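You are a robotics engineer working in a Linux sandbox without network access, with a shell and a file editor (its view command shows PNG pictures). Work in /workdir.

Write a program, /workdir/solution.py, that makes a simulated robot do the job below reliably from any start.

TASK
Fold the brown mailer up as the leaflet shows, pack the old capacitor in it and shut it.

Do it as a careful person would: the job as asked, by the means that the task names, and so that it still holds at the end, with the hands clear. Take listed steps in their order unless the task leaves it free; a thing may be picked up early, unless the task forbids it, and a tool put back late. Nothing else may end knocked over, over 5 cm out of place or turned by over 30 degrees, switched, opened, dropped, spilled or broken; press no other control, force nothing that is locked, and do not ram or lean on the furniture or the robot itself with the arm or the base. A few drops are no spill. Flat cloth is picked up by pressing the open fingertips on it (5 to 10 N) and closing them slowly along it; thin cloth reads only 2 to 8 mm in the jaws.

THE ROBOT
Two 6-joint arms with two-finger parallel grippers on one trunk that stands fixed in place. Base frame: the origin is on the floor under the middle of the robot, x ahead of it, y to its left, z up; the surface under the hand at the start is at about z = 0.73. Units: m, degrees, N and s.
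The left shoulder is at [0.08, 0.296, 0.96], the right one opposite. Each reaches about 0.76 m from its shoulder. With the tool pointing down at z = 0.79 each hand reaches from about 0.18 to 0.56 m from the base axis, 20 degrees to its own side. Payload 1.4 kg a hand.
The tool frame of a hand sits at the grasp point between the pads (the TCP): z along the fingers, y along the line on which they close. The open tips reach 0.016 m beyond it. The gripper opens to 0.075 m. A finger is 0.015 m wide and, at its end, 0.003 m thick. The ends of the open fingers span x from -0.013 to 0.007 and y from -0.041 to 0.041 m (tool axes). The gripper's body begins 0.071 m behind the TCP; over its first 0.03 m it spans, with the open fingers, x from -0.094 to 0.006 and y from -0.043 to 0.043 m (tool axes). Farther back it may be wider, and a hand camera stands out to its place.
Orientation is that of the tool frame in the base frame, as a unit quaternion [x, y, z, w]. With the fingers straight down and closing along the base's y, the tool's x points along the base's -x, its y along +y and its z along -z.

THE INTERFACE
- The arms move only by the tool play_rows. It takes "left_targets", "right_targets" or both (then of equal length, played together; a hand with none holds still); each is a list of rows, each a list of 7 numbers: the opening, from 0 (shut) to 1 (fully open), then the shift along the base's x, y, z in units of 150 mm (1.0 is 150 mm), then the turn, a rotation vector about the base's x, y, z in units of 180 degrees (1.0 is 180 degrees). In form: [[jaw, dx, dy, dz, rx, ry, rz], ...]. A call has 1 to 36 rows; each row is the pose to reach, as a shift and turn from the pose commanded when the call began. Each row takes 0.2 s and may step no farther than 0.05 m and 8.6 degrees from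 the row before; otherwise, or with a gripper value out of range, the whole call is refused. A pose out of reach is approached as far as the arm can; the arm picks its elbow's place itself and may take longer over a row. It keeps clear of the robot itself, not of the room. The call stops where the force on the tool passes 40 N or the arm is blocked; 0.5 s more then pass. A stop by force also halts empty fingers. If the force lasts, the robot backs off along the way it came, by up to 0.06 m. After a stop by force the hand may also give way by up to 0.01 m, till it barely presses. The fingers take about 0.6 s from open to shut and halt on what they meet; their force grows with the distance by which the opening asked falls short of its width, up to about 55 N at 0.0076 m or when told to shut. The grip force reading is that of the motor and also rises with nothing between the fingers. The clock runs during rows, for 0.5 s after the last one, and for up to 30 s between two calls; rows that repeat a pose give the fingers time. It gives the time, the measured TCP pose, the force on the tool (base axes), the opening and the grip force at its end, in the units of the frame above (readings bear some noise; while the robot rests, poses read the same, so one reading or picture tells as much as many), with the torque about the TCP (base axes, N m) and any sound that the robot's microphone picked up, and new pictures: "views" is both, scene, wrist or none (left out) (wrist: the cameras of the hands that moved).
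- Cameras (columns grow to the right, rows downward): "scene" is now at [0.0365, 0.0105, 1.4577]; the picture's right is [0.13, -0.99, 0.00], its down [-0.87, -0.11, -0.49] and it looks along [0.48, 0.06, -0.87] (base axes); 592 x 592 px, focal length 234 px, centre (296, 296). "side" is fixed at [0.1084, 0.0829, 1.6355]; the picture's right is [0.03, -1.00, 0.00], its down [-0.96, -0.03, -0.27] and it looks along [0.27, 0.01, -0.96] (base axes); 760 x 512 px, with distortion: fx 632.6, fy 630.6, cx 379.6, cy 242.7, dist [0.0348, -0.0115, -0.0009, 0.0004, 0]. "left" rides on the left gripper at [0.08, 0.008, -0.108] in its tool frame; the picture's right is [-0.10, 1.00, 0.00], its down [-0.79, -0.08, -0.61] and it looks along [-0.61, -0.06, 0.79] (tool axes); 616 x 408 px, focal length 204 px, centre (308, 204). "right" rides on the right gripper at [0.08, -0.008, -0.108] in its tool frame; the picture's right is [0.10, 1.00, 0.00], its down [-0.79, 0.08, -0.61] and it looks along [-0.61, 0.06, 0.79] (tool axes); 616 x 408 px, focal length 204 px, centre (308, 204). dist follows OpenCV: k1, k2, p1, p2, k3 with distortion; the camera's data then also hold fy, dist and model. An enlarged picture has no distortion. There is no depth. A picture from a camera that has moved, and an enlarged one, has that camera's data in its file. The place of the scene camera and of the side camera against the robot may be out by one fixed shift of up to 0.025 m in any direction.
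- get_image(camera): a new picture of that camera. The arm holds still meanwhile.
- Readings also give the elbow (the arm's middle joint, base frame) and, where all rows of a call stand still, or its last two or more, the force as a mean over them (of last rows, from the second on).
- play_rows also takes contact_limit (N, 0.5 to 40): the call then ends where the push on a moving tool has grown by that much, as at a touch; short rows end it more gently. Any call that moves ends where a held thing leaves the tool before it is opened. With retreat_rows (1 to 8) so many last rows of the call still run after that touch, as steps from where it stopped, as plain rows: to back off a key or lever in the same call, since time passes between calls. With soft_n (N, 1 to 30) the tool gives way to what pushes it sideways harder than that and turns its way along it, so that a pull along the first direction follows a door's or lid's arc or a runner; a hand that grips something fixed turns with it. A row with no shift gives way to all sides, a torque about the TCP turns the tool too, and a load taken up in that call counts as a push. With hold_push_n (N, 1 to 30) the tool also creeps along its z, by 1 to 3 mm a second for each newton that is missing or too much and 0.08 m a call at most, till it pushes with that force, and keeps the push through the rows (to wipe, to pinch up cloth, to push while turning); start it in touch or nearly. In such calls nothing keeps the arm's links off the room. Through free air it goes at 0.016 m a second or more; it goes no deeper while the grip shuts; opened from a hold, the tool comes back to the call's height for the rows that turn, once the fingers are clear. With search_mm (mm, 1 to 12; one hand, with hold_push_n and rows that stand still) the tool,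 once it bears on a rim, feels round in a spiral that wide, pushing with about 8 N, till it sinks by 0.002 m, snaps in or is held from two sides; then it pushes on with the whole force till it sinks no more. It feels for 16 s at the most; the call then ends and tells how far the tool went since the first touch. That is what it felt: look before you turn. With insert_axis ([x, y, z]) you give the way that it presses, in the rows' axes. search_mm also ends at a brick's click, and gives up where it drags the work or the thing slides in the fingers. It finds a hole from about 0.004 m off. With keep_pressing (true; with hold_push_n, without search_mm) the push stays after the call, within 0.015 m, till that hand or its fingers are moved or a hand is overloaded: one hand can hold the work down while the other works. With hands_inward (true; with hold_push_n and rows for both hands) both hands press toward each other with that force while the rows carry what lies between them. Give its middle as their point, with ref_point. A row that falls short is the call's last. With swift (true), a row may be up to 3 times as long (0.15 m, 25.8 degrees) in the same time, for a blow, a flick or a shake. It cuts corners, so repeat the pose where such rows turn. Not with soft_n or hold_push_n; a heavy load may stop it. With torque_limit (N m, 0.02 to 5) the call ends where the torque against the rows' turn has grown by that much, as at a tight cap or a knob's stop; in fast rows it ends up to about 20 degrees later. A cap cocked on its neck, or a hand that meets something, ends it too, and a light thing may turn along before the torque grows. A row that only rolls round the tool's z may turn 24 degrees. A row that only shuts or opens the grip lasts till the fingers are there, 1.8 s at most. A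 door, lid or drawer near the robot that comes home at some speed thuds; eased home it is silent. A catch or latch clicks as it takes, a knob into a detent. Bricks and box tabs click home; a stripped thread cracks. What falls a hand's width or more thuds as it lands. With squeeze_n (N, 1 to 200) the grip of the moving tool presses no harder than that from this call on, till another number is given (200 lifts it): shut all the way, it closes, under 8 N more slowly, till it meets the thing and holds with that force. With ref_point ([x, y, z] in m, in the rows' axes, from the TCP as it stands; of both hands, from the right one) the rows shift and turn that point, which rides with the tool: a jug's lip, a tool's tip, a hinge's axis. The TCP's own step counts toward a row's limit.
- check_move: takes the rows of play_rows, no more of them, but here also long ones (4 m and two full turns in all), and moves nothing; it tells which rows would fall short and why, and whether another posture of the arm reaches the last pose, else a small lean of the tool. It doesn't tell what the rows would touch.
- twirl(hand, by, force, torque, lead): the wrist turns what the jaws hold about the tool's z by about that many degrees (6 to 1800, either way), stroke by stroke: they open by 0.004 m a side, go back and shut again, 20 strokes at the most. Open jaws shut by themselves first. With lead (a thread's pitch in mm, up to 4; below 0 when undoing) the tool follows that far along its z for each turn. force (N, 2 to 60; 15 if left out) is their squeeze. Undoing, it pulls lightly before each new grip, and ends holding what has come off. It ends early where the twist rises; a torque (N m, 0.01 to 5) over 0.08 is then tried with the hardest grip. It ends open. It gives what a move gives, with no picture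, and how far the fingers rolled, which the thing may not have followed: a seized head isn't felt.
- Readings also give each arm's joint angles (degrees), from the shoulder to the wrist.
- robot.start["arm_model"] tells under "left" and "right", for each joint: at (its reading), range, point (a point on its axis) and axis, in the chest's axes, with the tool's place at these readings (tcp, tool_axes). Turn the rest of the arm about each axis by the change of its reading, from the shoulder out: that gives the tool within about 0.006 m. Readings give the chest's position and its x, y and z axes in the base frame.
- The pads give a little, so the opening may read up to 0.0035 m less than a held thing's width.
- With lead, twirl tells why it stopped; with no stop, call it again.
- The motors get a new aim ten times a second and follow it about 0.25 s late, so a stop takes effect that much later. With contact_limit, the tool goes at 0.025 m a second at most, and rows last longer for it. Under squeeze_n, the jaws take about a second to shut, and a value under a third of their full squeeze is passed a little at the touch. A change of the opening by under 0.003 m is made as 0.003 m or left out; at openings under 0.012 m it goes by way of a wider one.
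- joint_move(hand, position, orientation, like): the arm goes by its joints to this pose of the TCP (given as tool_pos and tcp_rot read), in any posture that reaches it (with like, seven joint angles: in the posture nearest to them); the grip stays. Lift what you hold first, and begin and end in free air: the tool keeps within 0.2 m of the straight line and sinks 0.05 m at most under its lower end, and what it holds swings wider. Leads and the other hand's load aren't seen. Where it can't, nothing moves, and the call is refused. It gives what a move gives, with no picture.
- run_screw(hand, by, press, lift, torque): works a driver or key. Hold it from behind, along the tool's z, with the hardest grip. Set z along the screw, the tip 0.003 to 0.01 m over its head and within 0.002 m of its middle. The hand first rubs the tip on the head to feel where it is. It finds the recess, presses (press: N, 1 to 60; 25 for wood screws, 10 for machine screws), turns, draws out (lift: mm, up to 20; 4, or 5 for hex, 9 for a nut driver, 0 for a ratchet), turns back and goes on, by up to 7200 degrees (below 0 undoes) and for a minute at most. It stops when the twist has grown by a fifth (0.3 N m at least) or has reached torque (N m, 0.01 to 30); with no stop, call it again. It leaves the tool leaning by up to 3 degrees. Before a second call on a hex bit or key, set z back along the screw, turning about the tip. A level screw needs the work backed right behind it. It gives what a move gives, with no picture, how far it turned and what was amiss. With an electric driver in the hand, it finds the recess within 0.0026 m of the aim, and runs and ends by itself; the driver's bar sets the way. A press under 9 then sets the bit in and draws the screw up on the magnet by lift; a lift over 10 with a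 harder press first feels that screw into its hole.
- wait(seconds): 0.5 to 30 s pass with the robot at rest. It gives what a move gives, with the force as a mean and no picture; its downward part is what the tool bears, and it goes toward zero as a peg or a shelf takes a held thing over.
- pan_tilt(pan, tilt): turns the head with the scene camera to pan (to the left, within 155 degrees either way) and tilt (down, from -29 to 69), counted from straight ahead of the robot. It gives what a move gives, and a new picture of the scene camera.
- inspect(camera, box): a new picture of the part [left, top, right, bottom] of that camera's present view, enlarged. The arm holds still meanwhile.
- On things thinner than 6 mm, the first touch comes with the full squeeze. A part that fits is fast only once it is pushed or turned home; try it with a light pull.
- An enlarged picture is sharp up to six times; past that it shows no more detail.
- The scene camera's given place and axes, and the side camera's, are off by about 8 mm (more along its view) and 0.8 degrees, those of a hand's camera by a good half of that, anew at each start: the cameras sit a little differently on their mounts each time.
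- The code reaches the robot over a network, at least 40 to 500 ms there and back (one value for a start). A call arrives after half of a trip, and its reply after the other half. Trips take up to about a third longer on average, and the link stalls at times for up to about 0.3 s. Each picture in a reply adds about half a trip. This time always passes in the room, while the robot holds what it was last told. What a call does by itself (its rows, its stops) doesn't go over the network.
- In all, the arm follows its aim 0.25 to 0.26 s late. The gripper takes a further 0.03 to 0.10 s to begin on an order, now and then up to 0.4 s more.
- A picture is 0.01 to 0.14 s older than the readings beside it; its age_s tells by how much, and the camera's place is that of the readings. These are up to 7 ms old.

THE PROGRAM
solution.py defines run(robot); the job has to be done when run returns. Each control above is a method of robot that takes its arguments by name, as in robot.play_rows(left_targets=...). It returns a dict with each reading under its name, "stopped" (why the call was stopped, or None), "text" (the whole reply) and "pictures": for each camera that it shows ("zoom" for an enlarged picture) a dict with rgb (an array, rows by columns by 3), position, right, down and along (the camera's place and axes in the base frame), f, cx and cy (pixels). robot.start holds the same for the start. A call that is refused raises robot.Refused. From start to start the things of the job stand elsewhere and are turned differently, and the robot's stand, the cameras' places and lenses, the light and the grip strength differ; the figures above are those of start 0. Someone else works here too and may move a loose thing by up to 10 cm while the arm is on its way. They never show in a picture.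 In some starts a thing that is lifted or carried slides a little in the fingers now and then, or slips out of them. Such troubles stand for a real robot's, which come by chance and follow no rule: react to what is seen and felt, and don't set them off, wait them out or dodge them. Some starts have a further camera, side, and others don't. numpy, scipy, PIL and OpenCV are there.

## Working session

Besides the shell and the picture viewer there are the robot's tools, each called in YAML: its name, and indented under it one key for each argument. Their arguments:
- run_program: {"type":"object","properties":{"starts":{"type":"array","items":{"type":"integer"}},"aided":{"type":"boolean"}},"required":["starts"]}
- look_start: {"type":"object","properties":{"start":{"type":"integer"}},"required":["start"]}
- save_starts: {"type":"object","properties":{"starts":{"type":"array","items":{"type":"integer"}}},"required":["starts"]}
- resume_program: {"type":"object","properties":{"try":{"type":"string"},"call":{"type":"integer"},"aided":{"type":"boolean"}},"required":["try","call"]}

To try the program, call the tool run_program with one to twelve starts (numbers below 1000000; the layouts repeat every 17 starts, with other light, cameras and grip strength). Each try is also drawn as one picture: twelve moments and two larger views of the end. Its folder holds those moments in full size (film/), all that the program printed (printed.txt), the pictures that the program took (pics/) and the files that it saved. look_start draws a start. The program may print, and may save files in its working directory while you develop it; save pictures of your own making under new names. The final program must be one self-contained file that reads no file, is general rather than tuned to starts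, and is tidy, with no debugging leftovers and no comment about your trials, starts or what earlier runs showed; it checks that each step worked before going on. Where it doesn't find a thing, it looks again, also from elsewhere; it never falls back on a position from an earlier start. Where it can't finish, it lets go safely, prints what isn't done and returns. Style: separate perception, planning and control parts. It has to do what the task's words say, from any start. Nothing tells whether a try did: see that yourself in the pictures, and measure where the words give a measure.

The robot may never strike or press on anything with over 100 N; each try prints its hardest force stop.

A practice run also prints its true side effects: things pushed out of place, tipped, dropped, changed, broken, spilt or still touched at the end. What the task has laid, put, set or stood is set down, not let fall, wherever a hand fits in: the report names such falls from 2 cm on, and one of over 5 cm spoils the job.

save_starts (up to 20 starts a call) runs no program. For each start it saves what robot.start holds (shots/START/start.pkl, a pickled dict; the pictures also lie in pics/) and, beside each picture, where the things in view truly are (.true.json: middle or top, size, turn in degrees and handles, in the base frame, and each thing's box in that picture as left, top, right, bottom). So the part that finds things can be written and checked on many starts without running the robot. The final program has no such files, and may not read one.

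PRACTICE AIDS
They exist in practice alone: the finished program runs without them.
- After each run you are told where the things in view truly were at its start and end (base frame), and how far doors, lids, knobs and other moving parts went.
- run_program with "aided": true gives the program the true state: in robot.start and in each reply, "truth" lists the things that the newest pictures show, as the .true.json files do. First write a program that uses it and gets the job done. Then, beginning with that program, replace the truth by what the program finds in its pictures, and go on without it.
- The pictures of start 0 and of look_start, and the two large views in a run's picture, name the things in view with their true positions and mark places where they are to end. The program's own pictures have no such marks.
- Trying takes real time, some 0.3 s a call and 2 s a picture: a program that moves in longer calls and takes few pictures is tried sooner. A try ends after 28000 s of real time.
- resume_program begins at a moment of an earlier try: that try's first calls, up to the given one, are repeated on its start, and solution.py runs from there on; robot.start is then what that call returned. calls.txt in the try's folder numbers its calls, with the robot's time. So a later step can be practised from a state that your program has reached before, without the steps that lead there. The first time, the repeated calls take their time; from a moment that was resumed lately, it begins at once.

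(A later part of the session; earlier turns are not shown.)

```bash
cd /workdir; sed -i 's/^blind_spots | C |/blind_spots | C=arm |/' tidy_spec.txt; python3 tidy.py tmp/tidy_out.py; wc tmp/tidy_out.py; grep -n "^# [A-Z][a-z]*" tmp/tidy_out.py | head -60; sed -n 1,620p tmp/tidy_out.py
```

```text
3862 lines; longest 710 ; unused: ['run']
  3871  19757 157398 tmp/tidy_out.py
25:# Geometry
184:# Model of the mailer and the capacitor
246:# The slots in the floor that take the tabs of the sides.
443:# Points on the capacitor ("the can"), in its own frame.
450:# Model of the hands and arms
944:# Perception: pictures
1094:# Perception: the flat blank and the room
1193:# Usual size of the errors that Arm.correct takes.
1240:# Perception: the folded mailer
1243:# The angles over which each kind of crease is sought.
1491:# Perception: the capacitor
1577:# Planning: reach and free motion
1637:# Where the hands are out of every way.
1798:# Planning: curling the flaps and sliding the mailer
2146:# Planning: the folds
2150:# For each fold: how the working hand is tilted at some angles of the crease (see blend), and where and how the other
2793:# Planning: the capacitor
2944:# Control: the arms
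3195:# Control: looking
3328:# Control: curling the flaps and sliding the mailer
3464:# Control: the folds
3608:# Control: the capacitor
3703:# The job: each phase chooses its next step from what was last seen, as (name, action), or None once it is done
3825:# How often a step may be taken; four times for the others.
"""Fold the brown mailer up as its leaflet shows, pack the old capacitor in it and shut it.

The robot first calibrates its arms against the flat blank. It then raises the front and back walls, folds in the
ears, rolls the sides over them till their tabs click, lays the capacitor inside, folds the lid's wings and tuck
flap and shuts the lid. After every step it fits a jointed model of the mailer to the pictures of three cameras and
chooses the next step from what it sees, so a step that has not worked is taken again.

The parts, in order: geometry, models, perception, planning, control and the job.
Lengths are in mm, angles in degrees and forces in N; joint vectors q are in radians, save in Reach.
"""

import copy
import re
from collections import Counter
from itertools import permutations, product

import cv2
import numpy as np
from scipy.optimize import least_squares
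from scipy.spatial import cKDTree
from scipy.spatial.transform import Rotation


# --------------------------------------------------------------------------------------------------------------------
# Geometry
# --------------------------------------------------------------------------------------------------------------------

HANDS = ('left', 'right')
SIDES = {'left': 1, 'right': -1}  # the sign of y on each hand's side
X, Y, UP = np.eye(3)
ZERO = np.zeros(3)
DOWN = np.diag([-1.0, 1, -1])  # the tool's axes with the fingers straight down
TABLE = 730.0  # height of the table top


class Failed(Exception):
    """A step cannot be done or has not worked."""


def need(ok, what):
    """Fail the present step unless all is ok."""
    if not ok:
        raise Failed(what)


def vec(*values):
    return np.array(values, float)


def sind(degrees):
    return np.sin(np.radians(degrees))


def cosd(degrees):
    return np.cos(np.radians(degrees))


def wrap(degrees):
    """An angle brought between -180 and 180 degrees."""
    return (degrees + 180) % 360 - 180


def norm(v):
    return float(np.linalg.norm(v))


def cross(a, b):
    """Cross product along the last axis."""
    return np.stack(
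        [
            a[..., 1] * b[..., 2] - a[..., 2] * b[..., 1], a[..., 2] * b[..., 0] - a[..., 0] * b[..., 2],
            a[..., 0] * b[..., 1] - a[..., 1] * b[..., 0]
        ],
        -1
    )


def spin(axis, radians):
    """Rotation matrix about a unit axis."""
    x, y, z = axis
    c, s = np.cos(radians), np.sin(radians)
    k = 1 - c
    return np.array(
        [
            [c + x * x * k, x * y * k - z * s, x * z * k + y * s],
            [x * y * k + z * s, c + y * y * k, y * z * k - x * s],
            [x * z * k - y * s, y * z * k + x * s, c + z * z * k]
        ]
    )


def rotation(rotvec):
    """Rotation matrix of a rotation vector."""
    radians = norm(rotvec)
    return np.eye(3) if radians < 1e-12 else spin(np.asarray(rotvec) / radians, radians)


def rotation_vector(rot):
    """Rotation vector of a rotation matrix."""
    v = vec(rot[2, 1] - rot[1, 2], rot[0, 2] - rot[2, 0], rot[1, 0] - rot[0, 1]) / 2
    sine = norm(v)
    cosine = (np.trace(rot) - 1) / 2
    if sine < 0.0001 and cosine < 0:
        return Rotation.from_matrix(rot).as_rotvec()
    return v if sine < 1e-09 else v / sine * np.arctan2(sine, cosine)


def rot_x(degrees):
    return spin(X, np.radians(degrees))


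def rot_y(degrees):
    return spin(Y, np.radians(degrees))


def rot_z(degrees):
    return spin(UP, np.radians(degrees))


def steps(start, end, size):
    """Even steps of at most the given size, from just after start to end."""
    return np.linspace(start, end, int(abs(end - start) / size) + 2)[1:]


def square(centre, half):
    """Corners of a level square."""
    return centre + half * np.array([(1, 1, 0), (1, -1, 0), (-1, 1, 0), (-1, -1, 0)])


class Frame:
    """A level frame: an origin and a turn about the vertical."""

    def __init__(self, origin=ZERO, yaw=0.0):
        self.origin = np.asarray(origin, float)
        self.yaw = yaw
        self.rot = rot_z(yaw)

    def out(self, points):
        """Points of this frame in the base frame."""
        return self.origin + np.asarray(points, float) @ self.rot.T

    def into(self, points):
        """Points of the base frame in this frame."""
        return (np.asarray(points, float) - self.origin) @ self.rot

    def key(self, key):
        """A key of this frame in the base frame."""
        rot, force, moment = [None if v is None else self.rot @ v for v in (key.rot, key.force, key.moment)]
        return Key(None if key.pos is None else self.out(key.pos), rot, key.width, force, key.at, moment, key.bite)


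def is_near(a, b, mm, degrees):
    """Whether two frames agree to within so many mm and degrees."""
    return norm(a.origin - b.origin) < mm and abs(wrap(a.yaw - b.yaw)) < degrees


class Grid:
    """Level cells over the table."""

    def __init__(self, low, high, cell):
        self.low = vec(*low)
        self.cell = cell
        self.x, self.y = np.meshgrid(*[np.arange(a, b, cell) for a, b in zip(low, high)], indexing='ij')

    def seen(self, view, image, z=TABLE):
        """An image of a view, resampled onto the cells at some height."""
        return lookup(image, view.project(np.stack([self.x, self.y, z + 0 * self.x], -1)), 0)

    def read(self, image, points):
        """Values of a cell image at some points."""
        i = np.clip(np.round((points[..., :2] - self.low) / self.cell).astype(int), 0, np.array(image.shape) - 1)
        return image[i[..., 0], i[..., 1]]

    def size(self, mm):
        """A square kernel for the morphology of cell images."""
        count = int(mm / self.cell) | 1
        return np.ones((count, count), 'u1')


AREA = Grid((100, -650), (1000, 800), 4)  # the part of the table that is surveyed


# --------------------------------------------------------------------------------------------------------------------
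# Model of the mailer and the capacitor
# --------------------------------------------------------------------------------------------------------------------


def mirrored(half):
    """A whole outline from its right half."""
    return half + [(-x, y) for x, y in half[::-1]]


def panel_table():
    """Panel name -> (parent, point on its crease, way from the crease into it, outline), all on the flat blank.

    The origin is the middle of the floor; x runs to the right side, y toward the lid. Panels that come in pairs are
    named (kind, side), with side 1 for the right and -1 for the left.
    """
    table = {
        'floor': (None, None, None, mirrored([(93.3, -54), (93.3, 54)])),
        'front': (
            'floor',
            (0, -54),
            (0, -1),
            mirrored([(0.1, -95), (5.5, -96.3), (9.3, -100), (10.6, -105.2), (90, -105.2), (90, -54)])
        ),
        'back': ('floor', (0, 54), (0, 1), mirrored([(90, 54), (90, 105)])),
        'lid': ('back', (0, 105), (0, 1), mirrored([(82.5, 105), (82.5, 209.8)])),
        'tuck': (
            'lid',
            (0, 209.8),
            (0, 1),
            mirrored([(78, 209.8), (78, 233), (76.3, 241.4), (71.6, 248.6), (64.4, 253.3), (56, 255)])
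        )
    }
    ear = [(90, 57.5), (136, 57.5), (140, 62), (140, 88), (115.5, 102.3), (90, 103.5)]
    for side in (1, -1):
        for name, parent, x, corners in (
            ('front ear', 'front', 90, [(x, -y) for x, y in ear[::-1]]),
            ('back ear', 'back', 90, ear),
            ('outer', 'floor', 93.3, [(93.3, -55.5), (144.3, -55.5), (144.3, 55.5), (93.3, 55.5)]),
            ('top', ('outer', side), 144.3, [(144.3, -52), (151.2, -52), (151.2, 52), (144.3, 52)]),
            (
                'inner',
                ('top', side),
                151.2,
                [
                    (151.2, -52), (201, -49), (201, -38), (204, -37), (204, -20), (201, -19), (201, 19), (204, 20),
                    (204, 37), (201, 38), (201, 49), (151.2, 52)
                ]
            ),
            (
                'wing',
                'lid',
                81.7,
                [(81.7, 108), (92, 110), (103.4, 119.1), (115.3, 134.7), (124.5, 152), (124.5, 188.7), (81.7, 203.9)]
            )
        ):
            table[name, side] = parent, (side * x, 0), (side, 0), [(side * a, b) for a, b in corners][::side]
    return table


PANELS = panel_table()
CREASES = [n for n in PANELS if n != 'floor']  # each crease goes by the name of the panel that it swings
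EARS = [(kind, side) for side in (-1, 1) for kind in ('back ear', 'front ear')]
# The slots in the floor that take the tabs of the sides.
SLOTS = [
    [(sx * 87.2 + a, sy * 28.3 + b) for a, b in ((-2.3, -11.2), (-2.3, 11.2), (2.3, 11.2), (2.3, -11.2))]
    for sx in (1, -1)
    for sy in (1, -1)
]


def side_creases(side):
    """Creases of a side, with the ears that it is rolled over."""
    return [(kind, side) for kind in ('front ear', 'back ear', 'outer', 'top', 'inner')]


def side_strip(side):
    """Creases of the strip that makes a side's double wall."""
    return [(kind, side) for kind in ('outer', 'top', 'inner')]


def locked(angles, side):
    """Whether a side is rolled over its ears and its tabs are home."""
    return angles['outer', side] > 80 and angles['top', side] + angles['inner', side] > 165


def sprung(bent):
    """Angle to which a crease springs back after it has been bent so far."""
    return max(0.0, 0.6 * (bent - 11))


def placements(angles):
    """Panel name -> (rotation, shift) from the flat blank to the mailer's frame, with the creases at given angles."""
    out = {}
    for name, (parent, at, way, _) in PANELS.items():
        if parent is None:
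            out[name] = np.eye(3), vec(0, 0, 1.5)
            continue
        rot, shift = out[parent]
        pivot = vec(*at, 0)
        fold = spin(vec(way[1], -way[0], 0), np.radians(angles.get(name, 0)))
        out[name] = rot @ fold, shift + rot @ (pivot - fold @ pivot)
    return out


def panel_cloud(outline, step=7):
    """Points over a panel of the flat blank."""
    corners = np.array(outline, float)
    points = []
    for a, b in zip(corners, np.roll(corners, -1, 0)):
        count = int(np.ceil(norm(b - a) / step))
        points += [a + (b - a) * k / count for k in range(count)]
    low, high = corners.min(0), corners.max(0)
    points += [
        (x, y)
        for x in np.arange(low[0] + 6, high[0], 12)
        for y in np.arange(low[1] + 6, high[1], 12)
        if cv2.pointPolygonTest(corners.astype('f4'), (x, y), False) > 0
    ]
    return np.c_[np.array(points), np.zeros(len(points))]


CLOUDS = {n: panel_cloud(v[3]) for n, v in PANELS.items()}
OUTLINES = {name: np.array(panel[3], 'f4') for name, panel in PANELS.items()}


def mailer_cloud(angles, names=None):
    """Points over the mailer's panels, in its own frame."""
    return np.vstack(
        [
            CLOUDS[name] @ rot.T + shift
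            for name, (rot, shift) in placements(angles).items()
            if names is None or name in names
        ]
    )


def footprint(angles):
    """A thinned cloud that covers the mailer as seen from above."""
    points = mailer_cloud(angles)
    return points[np.unique((points[:, :2] // 14).astype(int), axis=0, return_index=True)[1]]


def on_panel(name, points):
    """Which points of the flat blank lie on a panel."""
    corners = OUTLINES[name]
    edges = np.roll(corners, -1, 0) - corners
    px, py = points[:, :1], points[:, 1:2]
    crossing = (corners[:, 1] > py) != (corners[:, 1] + edges[:, 1] > py)
    return (
        crossing
        & (px < corners[:, 0] + (py - corners[:, 1]) * edges[:, 0] / np.where(edges[:, 1] == 0, 1, edges[:, 1]))
    ).sum(1) % 2 == 1


def blank_map():
    """Which panel lies where on the flat blank, in squares of 0.5 mm."""
    labels = np.full((1200, 1200), -1, 'i2')
    for i, panel in enumerate(PANELS.values()):
        cv2.fillPoly(labels, [np.round((np.array(panel[3]) + 300) * 16 - 4).astype('i4')], i, shift=3)
    return labels


BLANK = blank_map()


def panel_at(points):
    """Index of the panel at points of the flat blank; -1 where there is none."""
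    i = np.clip((points[..., :2] + 300) * 2, 0, 1199).astype(int)
    return BLANK[i[..., 1], i[..., 0]]


def rim_samples(outline, step):
    """Points along an anticlockwise outline, with their tangents."""
    corners = np.array(outline, float)
    points = []
    tangents = []
    for a, b in zip(corners, np.roll(corners, -1, 0)):
        length = norm(b - a)
        count = int(round(length / step))
        if length > 5:
            points += [a + (b - a) * (1 + (length - 2) * (k + 0.5) / count) / length for k in range(count)]
            tangents += [(b - a) / length] * count
    return np.c_[points, np.zeros(len(points))], np.c_[tangents, np.zeros(len(points))]


def blank_rim():
    """Points, tangents and outward normals of the flat blank's rim, the 48 points of the slots last."""
    points, tangents = [
        np.vstack(v) for v in zip(*[rim_samples(outline, 4) for outline in [v[3] for v in PANELS.values()] + SLOTS])
    ]
    normals = cross(tangents, UP)
    free = (
        (panel_at(points + 3 * normals) < 0) & (panel_at(points + 6 * normals) < 0)
        | (np.arange(len(points)) >= len(points) - 48)
    )
    return points[free] + 3 * UP, tangents[free], normals[free]


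RIM = blank_rim()


def panel_rims(step=5):
    """Samples of every panel's outline: panel, point, tangent, and whether the edge is cut rather than creased."""
    parts = [rim_samples(panel[3], step) for panel in PANELS.values()]
    points, tangents = [np.vstack(v) for v in zip(*parts)]
    owner = np.repeat(np.arange(len(parts)), [len(part) for part, _ in parts])
    beyond = panel_at(points + 2 * cross(tangents, UP))
    names = list(PANELS)
    joined = [
        j >= 0 and (PANELS[names[i]][0] == names[j] or PANELS[names[j]][0] == names[i]) for i, j in zip(owner, beyond)
    ]
    return owner, points, tangents, ~np.array(joined)


RIMS = panel_rims()


def lineage(name):
    """The creases that carry a panel."""
    return [name] + lineage(PANELS[name][0]) if name != 'floor' else []


CARRIES = np.array([[crease in lineage(name) for crease in CREASES] for name in PANELS])
FACES = [
    (i, np.c_[panel[3], np.full(len(panel[3]), z)]) for i, panel in enumerate(PANELS.values()) for z in (-1.5, 1.5)
]
CORNERS = (
    np.vstack([points for _, points in FACES]),
    np.concatenate([[i] * len(points) for i, points in FACES]),
    np.cumsum([len(points) for _, points in FACES])[:-1]
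)


class Flap:
    """A free edge of the blank that the jaws can rock up: its creases, the spots on its hinge at which that is done,
    the heading into the blank, its length and the forces that it takes.
    """

    def __init__(self, creases, spots, head, length, press, squeeze):
        self.creases = creases
        self.spots = [vec(*spot, 0) for spot in spots]
        self.head = head
        self.inward = rot_z(head) @ X
        self.length = length
        self.press = press
        self.squeeze = squeeze

    def angle(self, angles):
        return sum(angles[crease] for crease in self.creases)


FRONT = Flap(['front'], [(-45, -54), (45, -54)], 90, 51.2, 26, 22)
TUCK = Flap(['tuck'], [(-25, 209.8), (25, 209.8)], -90, 45.2, 25, 22)
INNER = {
    side: Flap([('top', side), ('inner', side)], [(side * 148, 0)], 90 + 90 * side, 53, 23, 15) for side in (1, -1)
}
HANDLES = FRONT, INNER[1], INNER[-1]  # the flaps by which the mailer can be slid
FLAT = 15  # below this angle a flap is taken to lie flat
STEEP = 37  # above this angle a flap can be folded over or used as a handle
# Points on the capacitor ("the can"), in its own frame.
CAN = np.array(
    [(x, y, z) for x in np.linspace(-56, 56, 9) for y, z in ((-26, 8), (-24, 28), (0, 32), (24, 28), (26, 8))]
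)


# --------------------------------------------------------------------------------------------------------------------
# Model of the hands and arms
# --------------------------------------------------------------------------------------------------------------------

OPEN = 75.0  # the jaws' full opening
TIP = (0, 0, 16)  # the middle of the fingertips, as a tool point


class Key:
    """A moment of a hand's motion.

    The tool point `at` is to be at pos, the tool's axes at rot and the jaws at width, while the hand exerts force and
    moment. A tool point is (x, finger, z), with finger -1 or 1 for a finger's inner face and 0 for the middle. The
    jaws are told to shut farther than width by bite, so as to squeeze.
    """

    def __init__(self, pos=None, rot=None, width=None, force=None, at=None, moment=None, bite=0.0):
        self.pos = None if pos is None else np.asarray(pos, float)
        self.rot = rot
        self.width = width
        self.force = None if force is None else np.asarray(force, float)
        self.at = at
        self.moment = None if moment is None else np.asarray(moment, float)
        self.bite = bite

    def offset(self, at=None):
        x, finger, z = at or self.at
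        return vec(x, finger * self.width / 2, z)

    def tcp(self):
        return self.pos - self.rot @ self.offset()

    def point(self, at):
        """Where another tool point is."""
        return self.tcp() + self.rot @ self.offset(at)


def free_key(pos, rot, width):
    """A key for the TCP in free air."""
    return Key(pos, rot, width, ZERO, (0, 0, 0), ZERO)


def lifted(key, by, along=None):
    """The key without force, drawn back along the fingers or another way."""
    return Key(key.pos + by * (-key.rot[:, 2] if along is None else along), key.rot, key.width, ZERO, key.at, ZERO)


def fill(start, keys, step=25, turn=6):
    """Keys at small steps from start through the given keys."""
    out = []
    before = start
    for key in keys:
        at = key.at or before.at
        origin = before.point(at)
        after = Key(
            origin if key.pos is None else key.pos,
            before.rot if key.rot is None else key.rot,
            before.width if key.width is None else key.width,
            before.force if key.force is None else key.force,
            at,
            before.moment if key.moment is None else key.moment,
            key.bite
        )
        turning = rotation_vector(after.rot @ before.rot.T)
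        count = int(
            np.ceil(
                max(
                    1, norm(after.pos - origin) / step, np.degrees(norm(turning)) / turn,
                    norm(after.force - before.force) / 4, abs(after.width - before.width) / (step * 2)
                )
                - 1e-06
            )
        )
        for t in np.arange(1, count + 1) / count:
            out.append(
                Key(
                    origin + (after.pos - origin) * t,
                    rotation(turning * t) @ before.rot,
                    before.width + (after.width - before.width) * t,
                    before.force + (after.force - before.force) * t,
                    at,
                    before.moment + (after.moment - before.moment) * t,
                    after.bite
                )
            )
        before = after
    return out


def poses(keys, frame):
    """Places and axes of the TCP, in the base frame, for keys given in a frame."""
    return frame.out(np.array([key.tcp() for key in keys])), frame.rot @ np.array([key.rot for key in keys])


def grip(head, lean=0.0, beta=0.0, flip=1):
    """Tool axes for jaws that close along the heading. With lean the hand's top goes that way, beta tilts it
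    sideways, and flip chooses the side of its camera.
    """
    return rot_z(head) @ rot_y(lean) @ rot_x(beta) @ DOWN @ rot_z(90 * flip)


def pointing(camera, lean_x, lean_y):
    """Tool axes for a hand that points down, with its camera toward an azimuth and its top leaning."""
    return rotation(np.radians([-lean_y, lean_x, 0])) @ rot_z(camera + 180) @ DOWN


def blend(knots, angle, side=1):
    """Tool axes interpolated between knots (angle, camera, lean_x, lean_y); mirrored for the left side."""
    table = np.array(knots, float)
    camera, lean_x, lean_y = [np.interp(angle, table[:, 0], table[:, i]) for i in (1, 2, 3)]
    return pointing(90 + side * (camera - 90), side * lean_x, lean_y)


def across(side, lean, roll=0.0, tilt=-28):
    """Tool axes for jaws that close across a side wall."""
    return rot_y(side * lean) @ pointing(270 + side * roll, 0, tilt)


def finger_points():
    """Edges of the two shut fingers, from the middle of their tip."""
    back = np.arange(0, 60, 1.5)
    thick = 3 + np.maximum(0.13 * back, 3.5 + 0.43 * (back - 27))
    return np.vstack([np.c_[x + 0 * back, finger * thick, -back] for x in (6, -7 - 0.8 * back) for finger in (1, -1)])


FINGERS = finger_points()


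def finger_ends(width):
    """Corners of the fingertips in the tool frame."""
    return np.array([(x, finger * width / 2, 16) for x in (6, -7) for finger in (1, -1)])


def hand_gap(points, width, tip=-100.0):
    """Rough distance of points in the tool frame from the hand; the fingers count only farther than `tip` from their
    ends.
    """
    x, y, z = points[..., 0], abs(points[..., 1]), points[..., 2]
    back = 16 - z
    thick = np.minimum(3 + np.maximum(0.13 * back, 3.5 + 0.43 * (back - 27)), 25)
    flank = np.maximum(7 + 0.8 * back, 48 + 1.84 * (back - 51))
    finger = np.max(
        [
            x - 6, (-x - flank) * np.where(back > 51, 0.48, 0.78), -x - 94, width / 2 - y, y - width / 2 - thick,
            -back, back - 87, tip - back
        ],
        0
    )
    body = np.max([x - 6, -x - 94, y - 47, z + 71, -z - 103], 0)
    motor = np.maximum(np.hypot(x + 44, y) - 36, np.maximum(z + 100, -z - 200))
    stalk = np.max([x - 90, -x, y - 14, z + 103, -z - 130], 0)
    camera = np.sqrt((x - 86) ** 2 + y ** 2 + (z + 116) ** 2) - 26
    return np.min([finger, body, motor, stalk, camera], 0)


def behind_hand(eye, points, width):
    """Whether a hand hides points of the tool frame from its camera at eye."""
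    rays = points - eye
    t = (6 - eye[0]) / np.minimum(rays[..., 0], -1e-06)
    y, z = abs(eye[1] + t * rays[..., 1]), eye[2] + t * rays[..., 2]
    return (z < 21) & (y < width / 2 + 6 + 0.5 * (21 - z)) & (t < 1)


def hand_balls():
    """Balls (x, y, z, radius) that cover the hand behind the fingers."""
    body = (
        [(x, y, -86, 17) for x in (-80, -44, -8) for y in (-33, 0, 33)]
        + [(-44, 0, z, 36) for z in (-125, -165)]
        + [(x, 0, -116, 14) for x in (15, 40, 60)]
        + [(86, 0, -116, 24)]
    )
    return np.array(body + [(-8, 0, -15, 14), (-20, 0, -42, 26), (-65, 0, -62, 22)], float)
```

```bash
cd /workdir; sed -n 620,1245p tmp/tidy_out.py
```

```text
    return np.array(body + [(-8, 0, -15, 14), (-20, 0, -42, 26), (-65, 0, -62, 22)], float)


BALLS = hand_balls()
CAMERA_BALL = 14
RADII = np.r_[BALLS[:, 3], 50, 45, 45, 42, 42, 38]  # of the hand's balls, then of those along the forearm


def platform_gap(points):
    """Distance of points from the robot's own platform."""
    return np.linalg.norm(np.maximum(points[..., ::2] - (150, 895), 0), axis=-1)


def room_gap(room, balls):
    """Clearance of an arm's balls from the table, and from the platform and what stands about."""
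    count = len(BALLS) - 3
    table = (balls[:, :count, 2] - RADII[:count]).min(1) - TABLE
    return table, (
        np.minimum(
            platform_gap(balls),
            room.gap(balls) + 15 + np.where(balls[..., 1] > room.right, 0.3 * (balls[..., 2] - TABLE), 0)
        )
        - RADII
    ).min(1)


def arms_gap(balls, others):
    """Clearance between the balls of two arms."""
    return (np.linalg.norm(balls[:, :, None] - others[:, None], axis=-1) - RADII[:, None] - RADII).min((1, 2))


def camera_of(picture):
    """Place and axes of the camera that took a picture, as the robot tells them."""
    return np.array(picture['position']) * 1000, np.array([picture['right'], picture['down'], picture['along']]).T


class Chain:
    """The kinematic chain of an arm's six joints, in radians."""

    USED = [0, 1, 3, 4, 5, 6]

    def __init__(self, start, hand):
        model = start['arm_model'][hand]
        used = self.USED
        chest = vec(0, 0, round(start['chest position'][2], 3))
        self.reference = np.radians(model['at'])[used]
        self.limits = np.radians(model['range'])[used]
        self.points = (np.array(model['point'])[used] + chest) * 1000
        self.axes = np.array(model['axis'])[used]
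        self.axes /= np.linalg.norm(self.axes, axis=1)[:, None]
        self.tcp = (np.array(model['tcp']) + chest) * 1000
        u, _, vt = np.linalg.svd(np.array(model['tool_axes']).T)
        self.rot = u @ vt

    def moved(self, shift, tilt):
        """The same chain with its foot shifted and tilted."""
        chain = copy.copy(self)
        turn = rotation(tilt)
        foot = self.points[0]
        chain.points = foot + shift + (self.points - foot) @ turn.T
        chain.tcp = foot + shift + turn @ (self.tcp - foot)
        chain.axes = self.axes @ turn.T
        chain.rot = turn @ self.rot
        return chain

    def links(self, q):
        """Place and axes of the tool, and a point and the axis of each joint."""
        rot = np.eye(3)
        shift = np.zeros(3)
        points = []
        axes = []
        for i in range(6):
            points.append(rot @ self.points[i] + shift)
            axes.append(rot @ self.axes[i])
            joint = spin(self.axes[i], q[i] - self.reference[i])
            shift = shift + rot @ (self.points[i] - joint @ self.points[i])
            rot = rot @ joint
        return rot @ self.tcp + shift, rot @ self.rot, np.array(points), np.array(axes)

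    def fk(self, q):
        return self.links(q)[:2]

    def fk_many(self, qs):
        rot = np.eye(3)
        shift = np.zeros((3, 1))
        for i in range(6):
            joint = Rotation.from_rotvec((qs[:, i:i + 1] - self.reference[i]) * self.axes[i]).as_matrix()
            shift = shift + rot @ (self.points[i] - joint @ self.points[i])[..., None]
            rot = rot @ joint
        return rot @ self.tcp + shift[..., 0], rot @ self.rot

    def ik(self, pos, rot, q, rounds=40, clip=True):
        """Joints near q for a pose, and the error that is left."""
        q = np.array(q, float)
        for _ in range(rounds):
            at, turned, points, axes = self.links(q)
            error = np.r_[pos - at, 200 * rotation_vector(rot @ turned.T)]
            if norm(error) < 0.02:
                break
            jacobian = np.vstack([cross(axes, at - points).T, 200 * axes.T])
            change = np.linalg.solve(jacobian.T @ jacobian + 10 * np.eye(6), jacobian.T @ error)
            q = q + change * min(1, 0.5 / np.abs(change).max())
            if clip:
                q = np.clip(q, self.limits[:, 0], self.limits[:, 1])
        return q, norm(error)


class Reach:
    """Closed-form kinematics of an arm for many poses at once, in degrees."""

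    def __init__(self, arm):
        chain = arm.drawn
        points, q = chain.points, chain.reference
        self.base = vec(*points[0][:2], points[1][2]) + arm.chain.points[0] - points[0]
        self.limits = np.degrees(chain.limits + arm.zeros[:, None])
        self.shoulder = np.hypot(*(points[1] - points[0])[:2])
        self.upper_arm = norm(points[2] - points[1])
        self.forearm = norm(points[3] - points[2])
        wrist = points[4] + chain.axes[4] * ((points[5] - points[4]) @ chain.axes[4])
        self.wrist_link = norm(wrist - points[3])
        self.wrist = (wrist - chain.tcp) @ chain.rot
        forearm = points[3] - points[2]
        self.bend = q[1] + q[2] - np.arctan2(np.hypot(forearm[0], forearm[1]), forearm[2])
        self.side = np.sign(chain.axes[0][2])

    def solve(self, pos, rot):
        """Joints, their margin from limits and self-collision, and the arm's balls, for each pose."""
        wrist = pos + rot @ self.wrist
        offset = wrist - self.base
        q1 = np.arctan2(offset[:, 1], offset[:, 0])
        zero = 0 * q1
        radial = np.stack([np.cos(q1), np.sin(q1), zero], 1)
        tangent = np.stack([-np.sin(q1), np.cos(q1), zero], 1)
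        z = rot[:, :, 2]
        phi = np.arctan2((z * radial).sum(1), z[:, 2]) % (2 * np.pi)
        q5 = np.arccos(np.clip((z * tangent).sum(1), -1, 1))
        link = radial * np.sin(phi)[:, None] + UP * np.cos(phi)[:, None]
        x0 = radial * np.cos(phi)[:, None] - UP * np.sin(phi)[:, None]
        q6 = np.arctan2((rot[:, :, 0] * cross(z, x0)).sum(1), (rot[:, :, 0] * x0).sum(1))
        pitch = wrist - self.wrist_link * link
        far = ((pitch - self.base) * radial).sum(1) - self.shoulder
        high = pitch[:, 2] - self.base[2]
        distance = np.hypot(far, high)
        elbow_angle = np.arccos(
            np.clip(
                (distance ** 2 - self.upper_arm ** 2 - self.forearm ** 2) / (2 * self.upper_arm * self.forearm), -1, 1
            )
        )
        q2 = (
            np.arctan2(far, high)
            - np.arctan2(self.forearm * np.sin(elbow_angle), self.upper_arm + self.forearm * np.cos(elbow_angle))
        )
        q3 = elbow_angle + self.bend
        q = np.degrees(
            np.stack(
                [self.side * q1, q2, q3, phi - q2 - q3, np.pi / 2 + self.side * (q5 - np.pi / 2), self.side * q6], 1
            )
        )
        margin = np.minimum(
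            np.minimum(q - self.limits[:, 0], self.limits[:, 1] - q).min(1),
            (self.upper_arm + self.forearm - 12 - distance) / 3
        )
        margin = np.minimum(margin, 68 - abs(q[:, 4] - 90))
        elbow = (
            self.base
            + radial * (self.shoulder + self.upper_arm * np.sin(q2))[:, None]
            + UP * (self.upper_arm * np.cos(q2))[:, None]
        )
        normal = radial * -np.cos(phi)[:, None] + UP * np.sin(phi)[:, None]
        arm = np.stack([elbow + (pitch - elbow) * k for k in (0, 0.25, 0.5, 0.75, 1)] + [wrist + 45 * normal], 1)
        hand = pos[:, None] + BALLS[:, :3] @ rot.transpose(0, 2, 1)
        upper = np.stack([self.base + (elbow - self.base) * k for k in (0, 0.25, 0.5)], 1)
        margin = np.minimum(
            margin,
            ((np.linalg.norm(hand[:, :, None] - upper[:, None], axis=-1).min(2) - BALLS[:, 3]).min(1) - 88) / 2
        )
        return q, margin, np.concatenate([hand, arm], 1)

    def jacobian(self, q, pos, rot, tip):
        """Speed of a point on the tool for each joint."""
        azimuth = np.radians(q[:, 0]) * self.side
        q2 = np.radians(q[:, 1:2])
        phi = np.radians(q[:, 1:4].sum(1))[:, None]
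        radial = np.stack([np.cos(azimuth), np.sin(azimuth), 0 * azimuth], 1)
        tangent = cross(UP, radial)
        wrist = pos + rot @ self.wrist
        shoulder = self.base + self.shoulder * radial
        link = radial * np.sin(phi) + UP * np.cos(phi)
        normal = radial * np.cos(phi) - UP * np.sin(phi)
        joints = [
            (self.base, self.side * UP),
            (shoulder, tangent),
            (shoulder + self.upper_arm * (radial * np.sin(q2) + UP * np.cos(q2)), tangent),
            (wrist - self.wrist_link * link, tangent),
            (wrist, self.side * normal),
            (wrist, self.side * rot[:, :, 2])
        ]
        return np.stack([cross(axis, tip - point) for point, axis in joints], 1)


class Arm:
    """A soft arm: its readings, its calibration, and the aim that its joints have been given.

    The joints give way like springs, so a force is exerted by aiming beyond the wanted pose.
    """

    KP = vec(80, 80, 80, 10, 10, 10)
    FLEX = np.radians([0.08, 0.08, 0.08, 0.65, 0.65, 0.65])
    BIAS = np.radians([0, -0.12, 0, 0, 0, 0])
    PLAY = np.radians([0.17, 0, 0, 0, 0, 0])

    def __init__(self, start, hand):
        self.hand = hand
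        self.drawn = Chain(start, hand)
        self.adrift = False
        self.read(start)
        self.jaw = min(OPEN, self.opening)
        tcp, rot = self.drawn.fk(self.readings)
        pos, axes = camera_of(start['pictures'][hand])
        self.mount = (pos - tcp) @ rot, rot.T @ axes
        self.correct(np.zeros(17))
        self.reach = Reach(self)
        self.resync()

    def correct(self, errors):
        """Take on the errors of the joints' zeros (6), the foot's place (3) and tilt (2), and the camera's place (3)
        and turn (3).
        """
        self.zeros = np.radians(errors[:6])
        self.chain = self.drawn.moved(errors[6:9], np.radians([*errors[9:11], 0]))
        self.eye = self.mount[0] + errors[11:14]
        self.eye_axes = rotation(np.radians(errors[14:])) @ self.mount[1]

    def read(self, reply):
        hand = self.hand
        self.readings = self.drawn.ik(
            np.array(reply[hand + '_tool_pos']) * 1000,
            Rotation.from_quat(reply[hand + '_tcp_rot']).as_matrix(),
            np.radians(reply[hand + '_joint angles'])[Chain.USED],
            it=3,
            clip=False
        )[0]
        self.opening = reply[hand + '_opening'] * 1000

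    def joints_of(self, picture):
        """The joints' readings when a picture was taken, less their play."""
        pos, axes = camera_of(picture)
        rot = axes @ self.mount[1].T
        return self.drawn.ik(pos - rot @ self.mount[0], rot, self.readings, clip=False)[0] - self.PLAY * self.slip

    def camera(self, q):
        """True place and axes of the hand's camera at some readings."""
        pos, rot = self.chain.fk(q + self.zeros)
        return pos + rot @ self.eye, rot @ self.eye_axes

    def resync(self):
        """Take the present readings for the aim."""
        self.aim = self.readings.copy()
        self.goal = self.readings + self.zeros
        self.slip = np.zeros(6)
        pos, rot = self.chain.fk(self.goal)
        self.key = Key(pos, rot, self.jaw, ZERO, (0, 0, 0), ZERO)

    def inward(self, pos):
        """The way from a point up and toward the shoulder."""
        way = (self.chain.points[0] - pos) * vec(1, 1, 0)
        return 0.7 * (way / norm(way) + UP)

    def lead(self, reply):
        """How far the joints' aim lies ahead of them, told by the motors' force reading."""
        pos, rot, points, axes = self.chain.links(self.readings)
        return -(
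            cross(axes, pos - points) @ reply[self.hand + '_wrist_force'] / 1000
            + axes @ reply[self.hand + '_ft_torque']
        ) / self.KP

    def torque(self):
        return self.KP * (self.aim - self.readings - self.BIAS)

    def joints(self):
        """The true joint angles."""
        return self.readings + self.zeros - self.FLEX * self.torque() - self.PLAY * np.tanh(self.torque() / 0.2)

    def now(self):
        """The true pose, as a key."""
        pos, rot = self.chain.fk(self.joints())
        return Key(pos, rot, self.opening, ZERO, (0, 0, 0), ZERO)

    def band(self, pos):
        """The angle by which friction keeps each joint short of its aim."""
        return np.radians(
            [0.3, 0.6 + 0.003 * (np.hypot(*(pos - self.chain.points[0])[:2]) - 330), 0.55, 0.45, 0.5, 0.5]
        )

    def commands(self, keys):
        """For each key: (aim, true joints, the way in which each joint last slid, key)."""
        out = []
        q = self.goal
        slip = self.slip
        for key in keys:
            target, error = self.chain.ik(key.tcp(), key.rot, q, clip=False)
            change = target - q
            slip = slip + (np.sign(change) - slip) * np.minimum(1, abs(change) / np.radians(0.15))
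            q = target
            pos, rot, points, axes = self.chain.links(q)
            torque = (
                cross(axes, key.pos - points) @ key.force + (0 if key.moment is None else axes @ key.moment)
            ) / 1000
            give = torque * (1 / self.KP + self.FLEX)
            torque = torque / max(
                1, norm(give @ cross(axes, key.pos - points)) / 188, np.degrees(abs(give).max()) / 24
            )
            lead = self.band(pos) * slip + torque / self.KP
            aim = q - self.zeros + self.BIAS + lead + torque * self.FLEX + self.PLAY * np.tanh(lead * self.KP / 0.2)
            allowed = np.clip(aim, *(self.chain.limits + (0.002, -0.002)).T)
            need(
                error <= 1 and np.degrees(abs(allowed - aim)).max() < 3,
                f'the {self.hand} hand cannot reach {key.pos.round()}'
            )
            out.append((allowed, q, slip, key))
        return out


# --------------------------------------------------------------------------------------------------------------------
# Perception: pictures
# --------------------------------------------------------------------------------------------------------------------


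def lookup(image, uv, outside=np.nan):
    """Values of an image at pixel positions."""
    flat = uv.reshape(-1, uv.shape[-2], 2).astype('f4')
    return cv2.remap(
        image, flat, None, cv2.INTER_LINEAR, borderMode=cv2.BORDER_CONSTANT, borderValue=(outside,) * 4
    ).reshape(uv.shape[:-1] + image.shape[2:])


def peak(rows):
    """Place and height of each row's maximum."""
    k = np.clip(rows.argmax(1), 1, rows.shape[1] - 2)
    i = np.arange(len(rows))
    a, m, c = rows[i, k - 1], rows[i, k], rows[i, k + 1]
    return (
        k + np.clip((a - c) / np.minimum(a - 2 * m + c, -1e-06) / 2, -0.5, 0.5), np.where(m >= np.maximum(a, c), m, 0)
    )


class View:
    """A picture and the place of its camera; `brown` is bright on card and about zero on grey, white and black."""

    def __init__(self, picture, pos, axes):
        self.pos = pos
        self.axes = axes
        self.focal = picture['f']
        self.centre = vec(picture['cx'], picture['cy']) - 0.5
        self.rgb = cv2.GaussianBlur(picture['rgb'].astype('f4'), (0, 0), 0.7)
        small = cv2.resize(self.rgb, None, fx=0.125, fy=0.125, interpolation=cv2.INTER_AREA).reshape(-1, 3)
        small = small[small[:, 1] > 0.6 * np.median(small[:, 1])]
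        self.cast = np.percentile(small[:, 0] / (small[:, 2] + 1), 15)
        self.brown = (self.rgb[..., 0] - self.cast * self.rgb[..., 2]) / np.percentile(small[:, 0], 60)

    def project(self, points):
        """Pixel positions of points."""
        d = (points - self.pos) @ self.axes
        return d[..., :2] / np.maximum(d[..., 2:], 1) * self.focal + self.centre

    def scale(self, points):
        """Pixels per mm at points."""
        return self.focal / np.maximum((points - self.pos) @ self.axes[:, 2], 1)

    def move(self, change, about):
        """Shift the camera and turn it about a point."""
        turn = rotation(change[3:])
        self.pos = about + turn @ (self.pos - about) + change[:3]
        self.axes = turn @ self.axes

    def flow(self, points, normals):
        """How fast a point's image moves along an image normal as the point moves along each axis."""
        d = (points - self.pos) @ self.axes
        z = np.maximum(d[..., 2:], 1)
        return (
            np.concatenate([normals, -(normals * d[..., :2]).sum(-1, keepdims=True) / z], -1)
            @ self.axes.T
            * self.focal
            / z
        )


class Sight(View):
    """A view prepared for fitting the mailer.

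    `card` is 1 on card, -1 off it and 0 where the robot is in the way; `lines` marks edges within the card.
    """

    def prepare(self, blind, doubt):
        """Classify the pixels; doubt is how many pixels the camera's aim may be out."""
        self.doubt = doubt
        rgb = self.rgb + 4
        self.card = np.clip((np.log(rgb[..., 0] / rgb[..., 2] / self.cast) - 0.33) / 0.12, -1, 1) * ~blind
        self.coarse = cv2.resize(self.card, None, fx=0.5, fy=0.5, interpolation=cv2.INTER_AREA)
        light = np.log(rgb[..., :2].mean(-1) + 6)
        busy = np.clip(
            np.hypot(cv2.Sobel(light, cv2.CV_32F, 1, 0), cv2.Sobel(light, cv2.CV_32F, 0, 1)) / 8 / 0.07 - 0.2, 0, 1
        )
        within = cv2.erode(
            cv2.morphologyEx((self.card > 0).astype('u1'), cv2.MORPH_CLOSE, np.ones((7, 7), 'u1')),
            np.ones((7, 7), 'u1')
        )
        self.busy = cv2.GaussianBlur(busy, (0, 0), 1) * within
        self.lines = (cv2.GaussianBlur(busy, (0, 0), 1.6) - 0.3) * within
        return self

    def rays(self):
        v, u = np.indices(self.brown.shape, 'f4')
        return (
            np.stack([(u - self.centre[0]) / self.focal, (v - self.centre[1]) / self.focal, np.ones_like(u)], -1)
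            @ self.axes.T.astype('f4')
        )


def blind_spots(view, hand=None, balls=()):
    """The pixels in which the robot's platform, the camera's own hand (a key) or the arms' balls may hide the table.
    """
    rays = view.rays()
    rays /= np.linalg.norm(rays, axis=-1, keepdims=True)
    blind = (rays[..., 2] < 0) & (
        view.pos[0] + rays[..., 0] * (895 - view.pos[2]) / np.minimum(rays[..., 2], -0.001) < 158
    )
    if hand:
        eye = (view.pos - hand.pos) @ hand.rot
        blind |= behind_hand(eye, eye + 400 * rays @ hand.rot, hand.width)
    for arm in balls:
        for centre, radius in zip(arm - view.pos, RADII):
            blind |= rays @ centre > np.sqrt(max(0, centre @ centre - radius ** 2))
    return blind


def across_edge(view, points, tangents, outward):
    """Image points of edge samples and the outward image normals there."""
    uv = view.project(points)
    along = view.project(points + tangents) - uv
    normals = along[..., ::-1] * (1, -1) / np.maximum(np.linalg.norm(along, axis=-1, keepdims=True), 1e-06)
    return uv, normals * np.sign((normals * (view.project(points + outward) - uv)).sum(-1, keepdims=True))


def look(bot, camera, points, margin=25):
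    """An enlarged picture of some points."""
    arm = bot.arms.get(camera)
    lens = bot.pictures[camera]
    pos, axes = arm.camera(arm.readings) if arm else bot.head
    size = lens['rgb'].shape[1::-1]
    local = (points - pos) @ axes
    uv = local[:, :2] / np.maximum(local[:, 2:], 20) * lens['f'] + (lens['cx'], lens['cy'])
    low = np.clip(uv.min(0) - margin, 0, np.subtract(size, 60))
    box = np.r_[low, np.clip(uv.max(0) + margin, low + 60, size)]
    picture = bot.call('inspect', camera=camera, box=box.astype(int).tolist())['pictures']['zoom']
    q = arm and arm.joints_of(picture)
    view = Sight(picture, *(arm.camera(q) if arm else bot.head))
    view.joints = q
    return view


def look_at_table(bot):
    return look(bot, 'scene', np.array([(x, y, TABLE) for x in (150, 850) for y in (-520, 650)]), 0)


def sight(bot, camera, points, margin=25):
    """An enlarged picture of some points, prepared for fitting the mailer."""
    view = look(bot, camera, points, margin)
    if camera in HANDS:
        return view.prepare(blind_spots(view, bot.arms[camera].now()), 1.5)
    return view.prepare(blind_spots(view, balls=[arm_balls(arm)[0] for arm in bot.arms.values()]), 0.3)


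# --------------------------------------------------------------------------------------------------------------------
# Perception: the flat blank and the room
# --------------------------------------------------------------------------------------------------------------------


def find_blank(view):
    """Rough frame of the flat blank, and how well it matches (0 to 1)."""
    brown = AREA.seen(view, view.brown)
    card = np.clip(brown / np.percentile(brown, 98) * 2 - 0.4, 0, 1).astype('f4')
    patch = Grid((-300, -300), (301, 301), AREA.cell)
    best = (-1,)
    card = cv2.copyMakeBorder(card, *[len(patch.x) // 2] * 4, cv2.BORDER_CONSTANT)
    for yaw in range(-180, 180, 3):
        inside = (panel_at(np.stack([patch.x, patch.y, 0 * patch.x], -1) @ rot_z(yaw)) >= 0).astype('f4')
        ring = cv2.dilate(inside, patch.size(50)) - inside
        score = cv2.matchTemplate(card, inside / inside.sum() - ring / ring.sum(), cv2.TM_CCORR)
        i = np.unravel_index(score.argmax(), score.shape)
        best = max(best, (float(score[i]), AREA.x[i], AREA.y[i], yaw))
    return Frame(vec(*best[1:3], TABLE), best[3]), best[0]


def aim_camera(view, frame):
    """Turn a view's camera so that there is card just inside the flat blank's rim and none just outside."""
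    points, normals = RIM[0][:-48:3], RIM[2][:-48:3]
    band = np.stack([points + sign * d * normals for sign in (-1, 1) for d in (6, 16, 26)])
    on_card = panel_at(band) >= 0
    weight = np.where(on_card, 1 / on_card.sum(), -1 / (~on_card).sum()).ravel()
    rays = (frame.out(band.reshape(-1, 3)) - view.pos) @ view.axes
    turns = Rotation.from_rotvec(
        list(product(np.arange(-16, 17, 1.6), np.arange(-16, 17, 1.6), range(-9, 10, 3))), degrees=True
    )
    d = rays @ turns.as_matrix()
    card = lookup(
        np.clip(view.brown / 0.2, 0, 1), d[..., :2] / np.maximum(d[..., 2:], 1) * view.focal + view.centre, 0.5
    )
    view.axes = view.axes @ turns[np.argmax(card @ weight - turns.magnitude() / 4)].as_matrix()


def place_camera(view, frame, reaches=(45, 45, 30, 20, 12, 8, 5, 3, 3)):
    """Move a view's camera till the rim of the flat blank matches; gives the share of the rim that does."""
    points, tangents, outward = frame.out(RIM[0]), RIM[1] @ frame.rot.T, RIM[2] @ frame.rot.T
    for reach in reaches:
        uv, normals = across_edge(view, points, tangents, outward)
        way = np.arange(-reach - 1.5, reach + 1.6, 0.5)
        brown = lookup(view.brown, uv[:, None] + way[:, None] * normals[:, None])
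        k, height = peak(np.nan_to_num(brown[:, :-6] - brown[:, 6:]) * np.exp(-(way[3:-3] / reach) ** 2 / 2))
        off = k / 2 - reach
        seen = (height > 0.08) & (lookup(view.rgb[..., 0], (uv + (off[:, None] + 7) * normals)[None])[0] > 45)
        flow = -view.flow(points, normals)
        jacobian = np.c_[flow, cross(points - view.pos, flow)]
        change = np.zeros(6)
        prior = (reach / 5 / vec(15, 15, 15, 0.08, 0.08, 0.08)) ** 2
        for spread in (3, 2, 1.5, 1, 1, 1):
            weight = seen / (1 + ((off - jacobian @ change) / (spread * max(0.5, reach / 8))) ** 2) ** 2
            change = np.linalg.solve(jacobian.T * weight @ jacobian + np.diag(prior), jacobian.T * weight @ off)
        view.move(change, view.pos)
    return (seen & (abs(off - jacobian @ change) < 1.2)).mean()


class Room:
    """The table's near and right edges, and what stands at the back of it."""

    def __init__(self, near=200.0, right=-280.0, taken=AREA.x > 590):
        self.near = near
        self.right = right
        self.free = (
            cv2.distanceTransform((~(taken | (AREA.y < right - 140))).astype('u1'), cv2.DIST_L2, 5) * AREA.cell
        )

    def gap(self, points):
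        """Level distance of points from what stands about."""
        return AREA.read(self.free, points)

    def on_table(self, points):
        """Distance of points from the table's edges."""
        return np.minimum(points[..., 0] - self.near, points[..., 1] - self.right)


def survey_room(view, blank, can):
    """The room as a view of the whole table shows it."""
    colour = np.log(AREA.seen(view, view.rgb) + 10)
    cells = np.stack([AREA.x, AREA.y, 0 * AREA.x], -1)
    loose = (
        (cv2.dilate((panel_at(blank.into(cells)) >= 0).astype('u1'), AREA.size(22)) > 0)
        | (np.linalg.norm(cells[..., :2] - can.origin[:2], axis=-1) < 90)
    )
    steps = [abs(np.roll(colour, 1, axis) - np.roll(colour, -1, axis)).max(-1) for axis in (0, 1)]

    def edge(axis, lines, before, least, unseen):
        step = np.ma.median(np.ma.array(steps[axis], mask=loose | ~lines), 1 - axis).filled(0)
        places = (AREA.x[:, 0], AREA.y[0])[axis]
        return places[(step > least) & (places < before)].max(initial=unseen) - AREA.cell

    near = edge(0, abs(AREA.y - 50) < 280, blank.origin[0] - 30, 0.12, 190)
    right = edge(1, abs(AREA.x - near - 200) < 170, -150, 0.06, -450)
    rough = ((np.hypot(*steps) > 0.16) & (AREA.x > near + 330) & (AREA.y > right + 25) & ~loose).astype('u1')
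    _, blob, stats, _ = cv2.connectedComponentsWithStats(cv2.morphologyEx(rough, cv2.MORPH_CLOSE, AREA.size(30)))
    return Room(near, right, np.maximum.accumulate((blob > 0) & (stats[blob, cv2.CC_STAT_AREA] > 60), 0))


# Usual size of the errors that Arm.correct takes.
ERRORS = vec(0.5, 0.4, 0.4, 2.5, 2, 2.5, 12, 6, 6, 0.5, 0.7, 4, 4, 4, 0.4, 0.4, 0.4)
BLANK_SPREAD = vec(25, 25, 2)  # usual error of the blank's x, y and yaw as the head's camera tells them


def fit_arms(bot, blank, views):
    """Correct both arms so that their cameras are where the views, placed against the blank, were taken; gives the
    blank's true frame.
    """
    upright = {
        hand: bot.arms[hand].drawn.ik(vec(400, 150 * SIDES[hand], 800), DOWN, bot.arms[hand].readings)[0]
        for hand in HANDS
    }

    def place(x):
        return Frame(blank.origin + (*x[:2], 0), blank.yaw + x[2])

    def misfit(x):
        out = [x[:3] / BLANK_SPREAD]
        for (hand, arm), errors in zip(bot.arms.items(), x[3:].reshape(2, -1)):
            arm.correct(errors)
            tip = (TIP - arm.mount[0]) @ arm.mount[1]
            out += [
                errors / ERRORS, (arm.chain.fk(upright[hand] + arm.zeros)[0] - arm.drawn.fk(upright[hand])[0]) / 5
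            ]
            for view in views[hand]:
                pos, axes = arm.camera(view.joints)
                out += [
                    (pos + axes @ tip - place(x).out(blank.into(view.pos + view.axes @ tip))) / 0.6,
                    np.degrees(rotation_vector(axes @ (rot_z(x[2]) @ view.axes).T)) / 0.2
                ]
        return np.concatenate(out)

    x = least_squares(
        misfit, np.zeros(37), loss='soft_l1', f_scale=2.5, x_scale=np.r_[BLANK_SPREAD, ERRORS, ERRORS],
        diff_step=None, max_nfev=25
    ).x
    residual = misfit(x)
    for arm in bot.arms.values():
        arm.reach = Reach(arm)
        arm.resync()
        arm.adrift = True
    need(residual.std() < 2, 'the hand cameras do not agree on the mailer')
    return place(x)


# --------------------------------------------------------------------------------------------------------------------
# Perception: the folded mailer
# --------------------------------------------------------------------------------------------------------------------

# The angles over which each kind of crease is sought.
SWING = {
    'front': (0, 130), 'back': (0, 130), 'lid': (-40, 95), 'tuck': (-10, 120), 'front ear': (-90, 125),
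```

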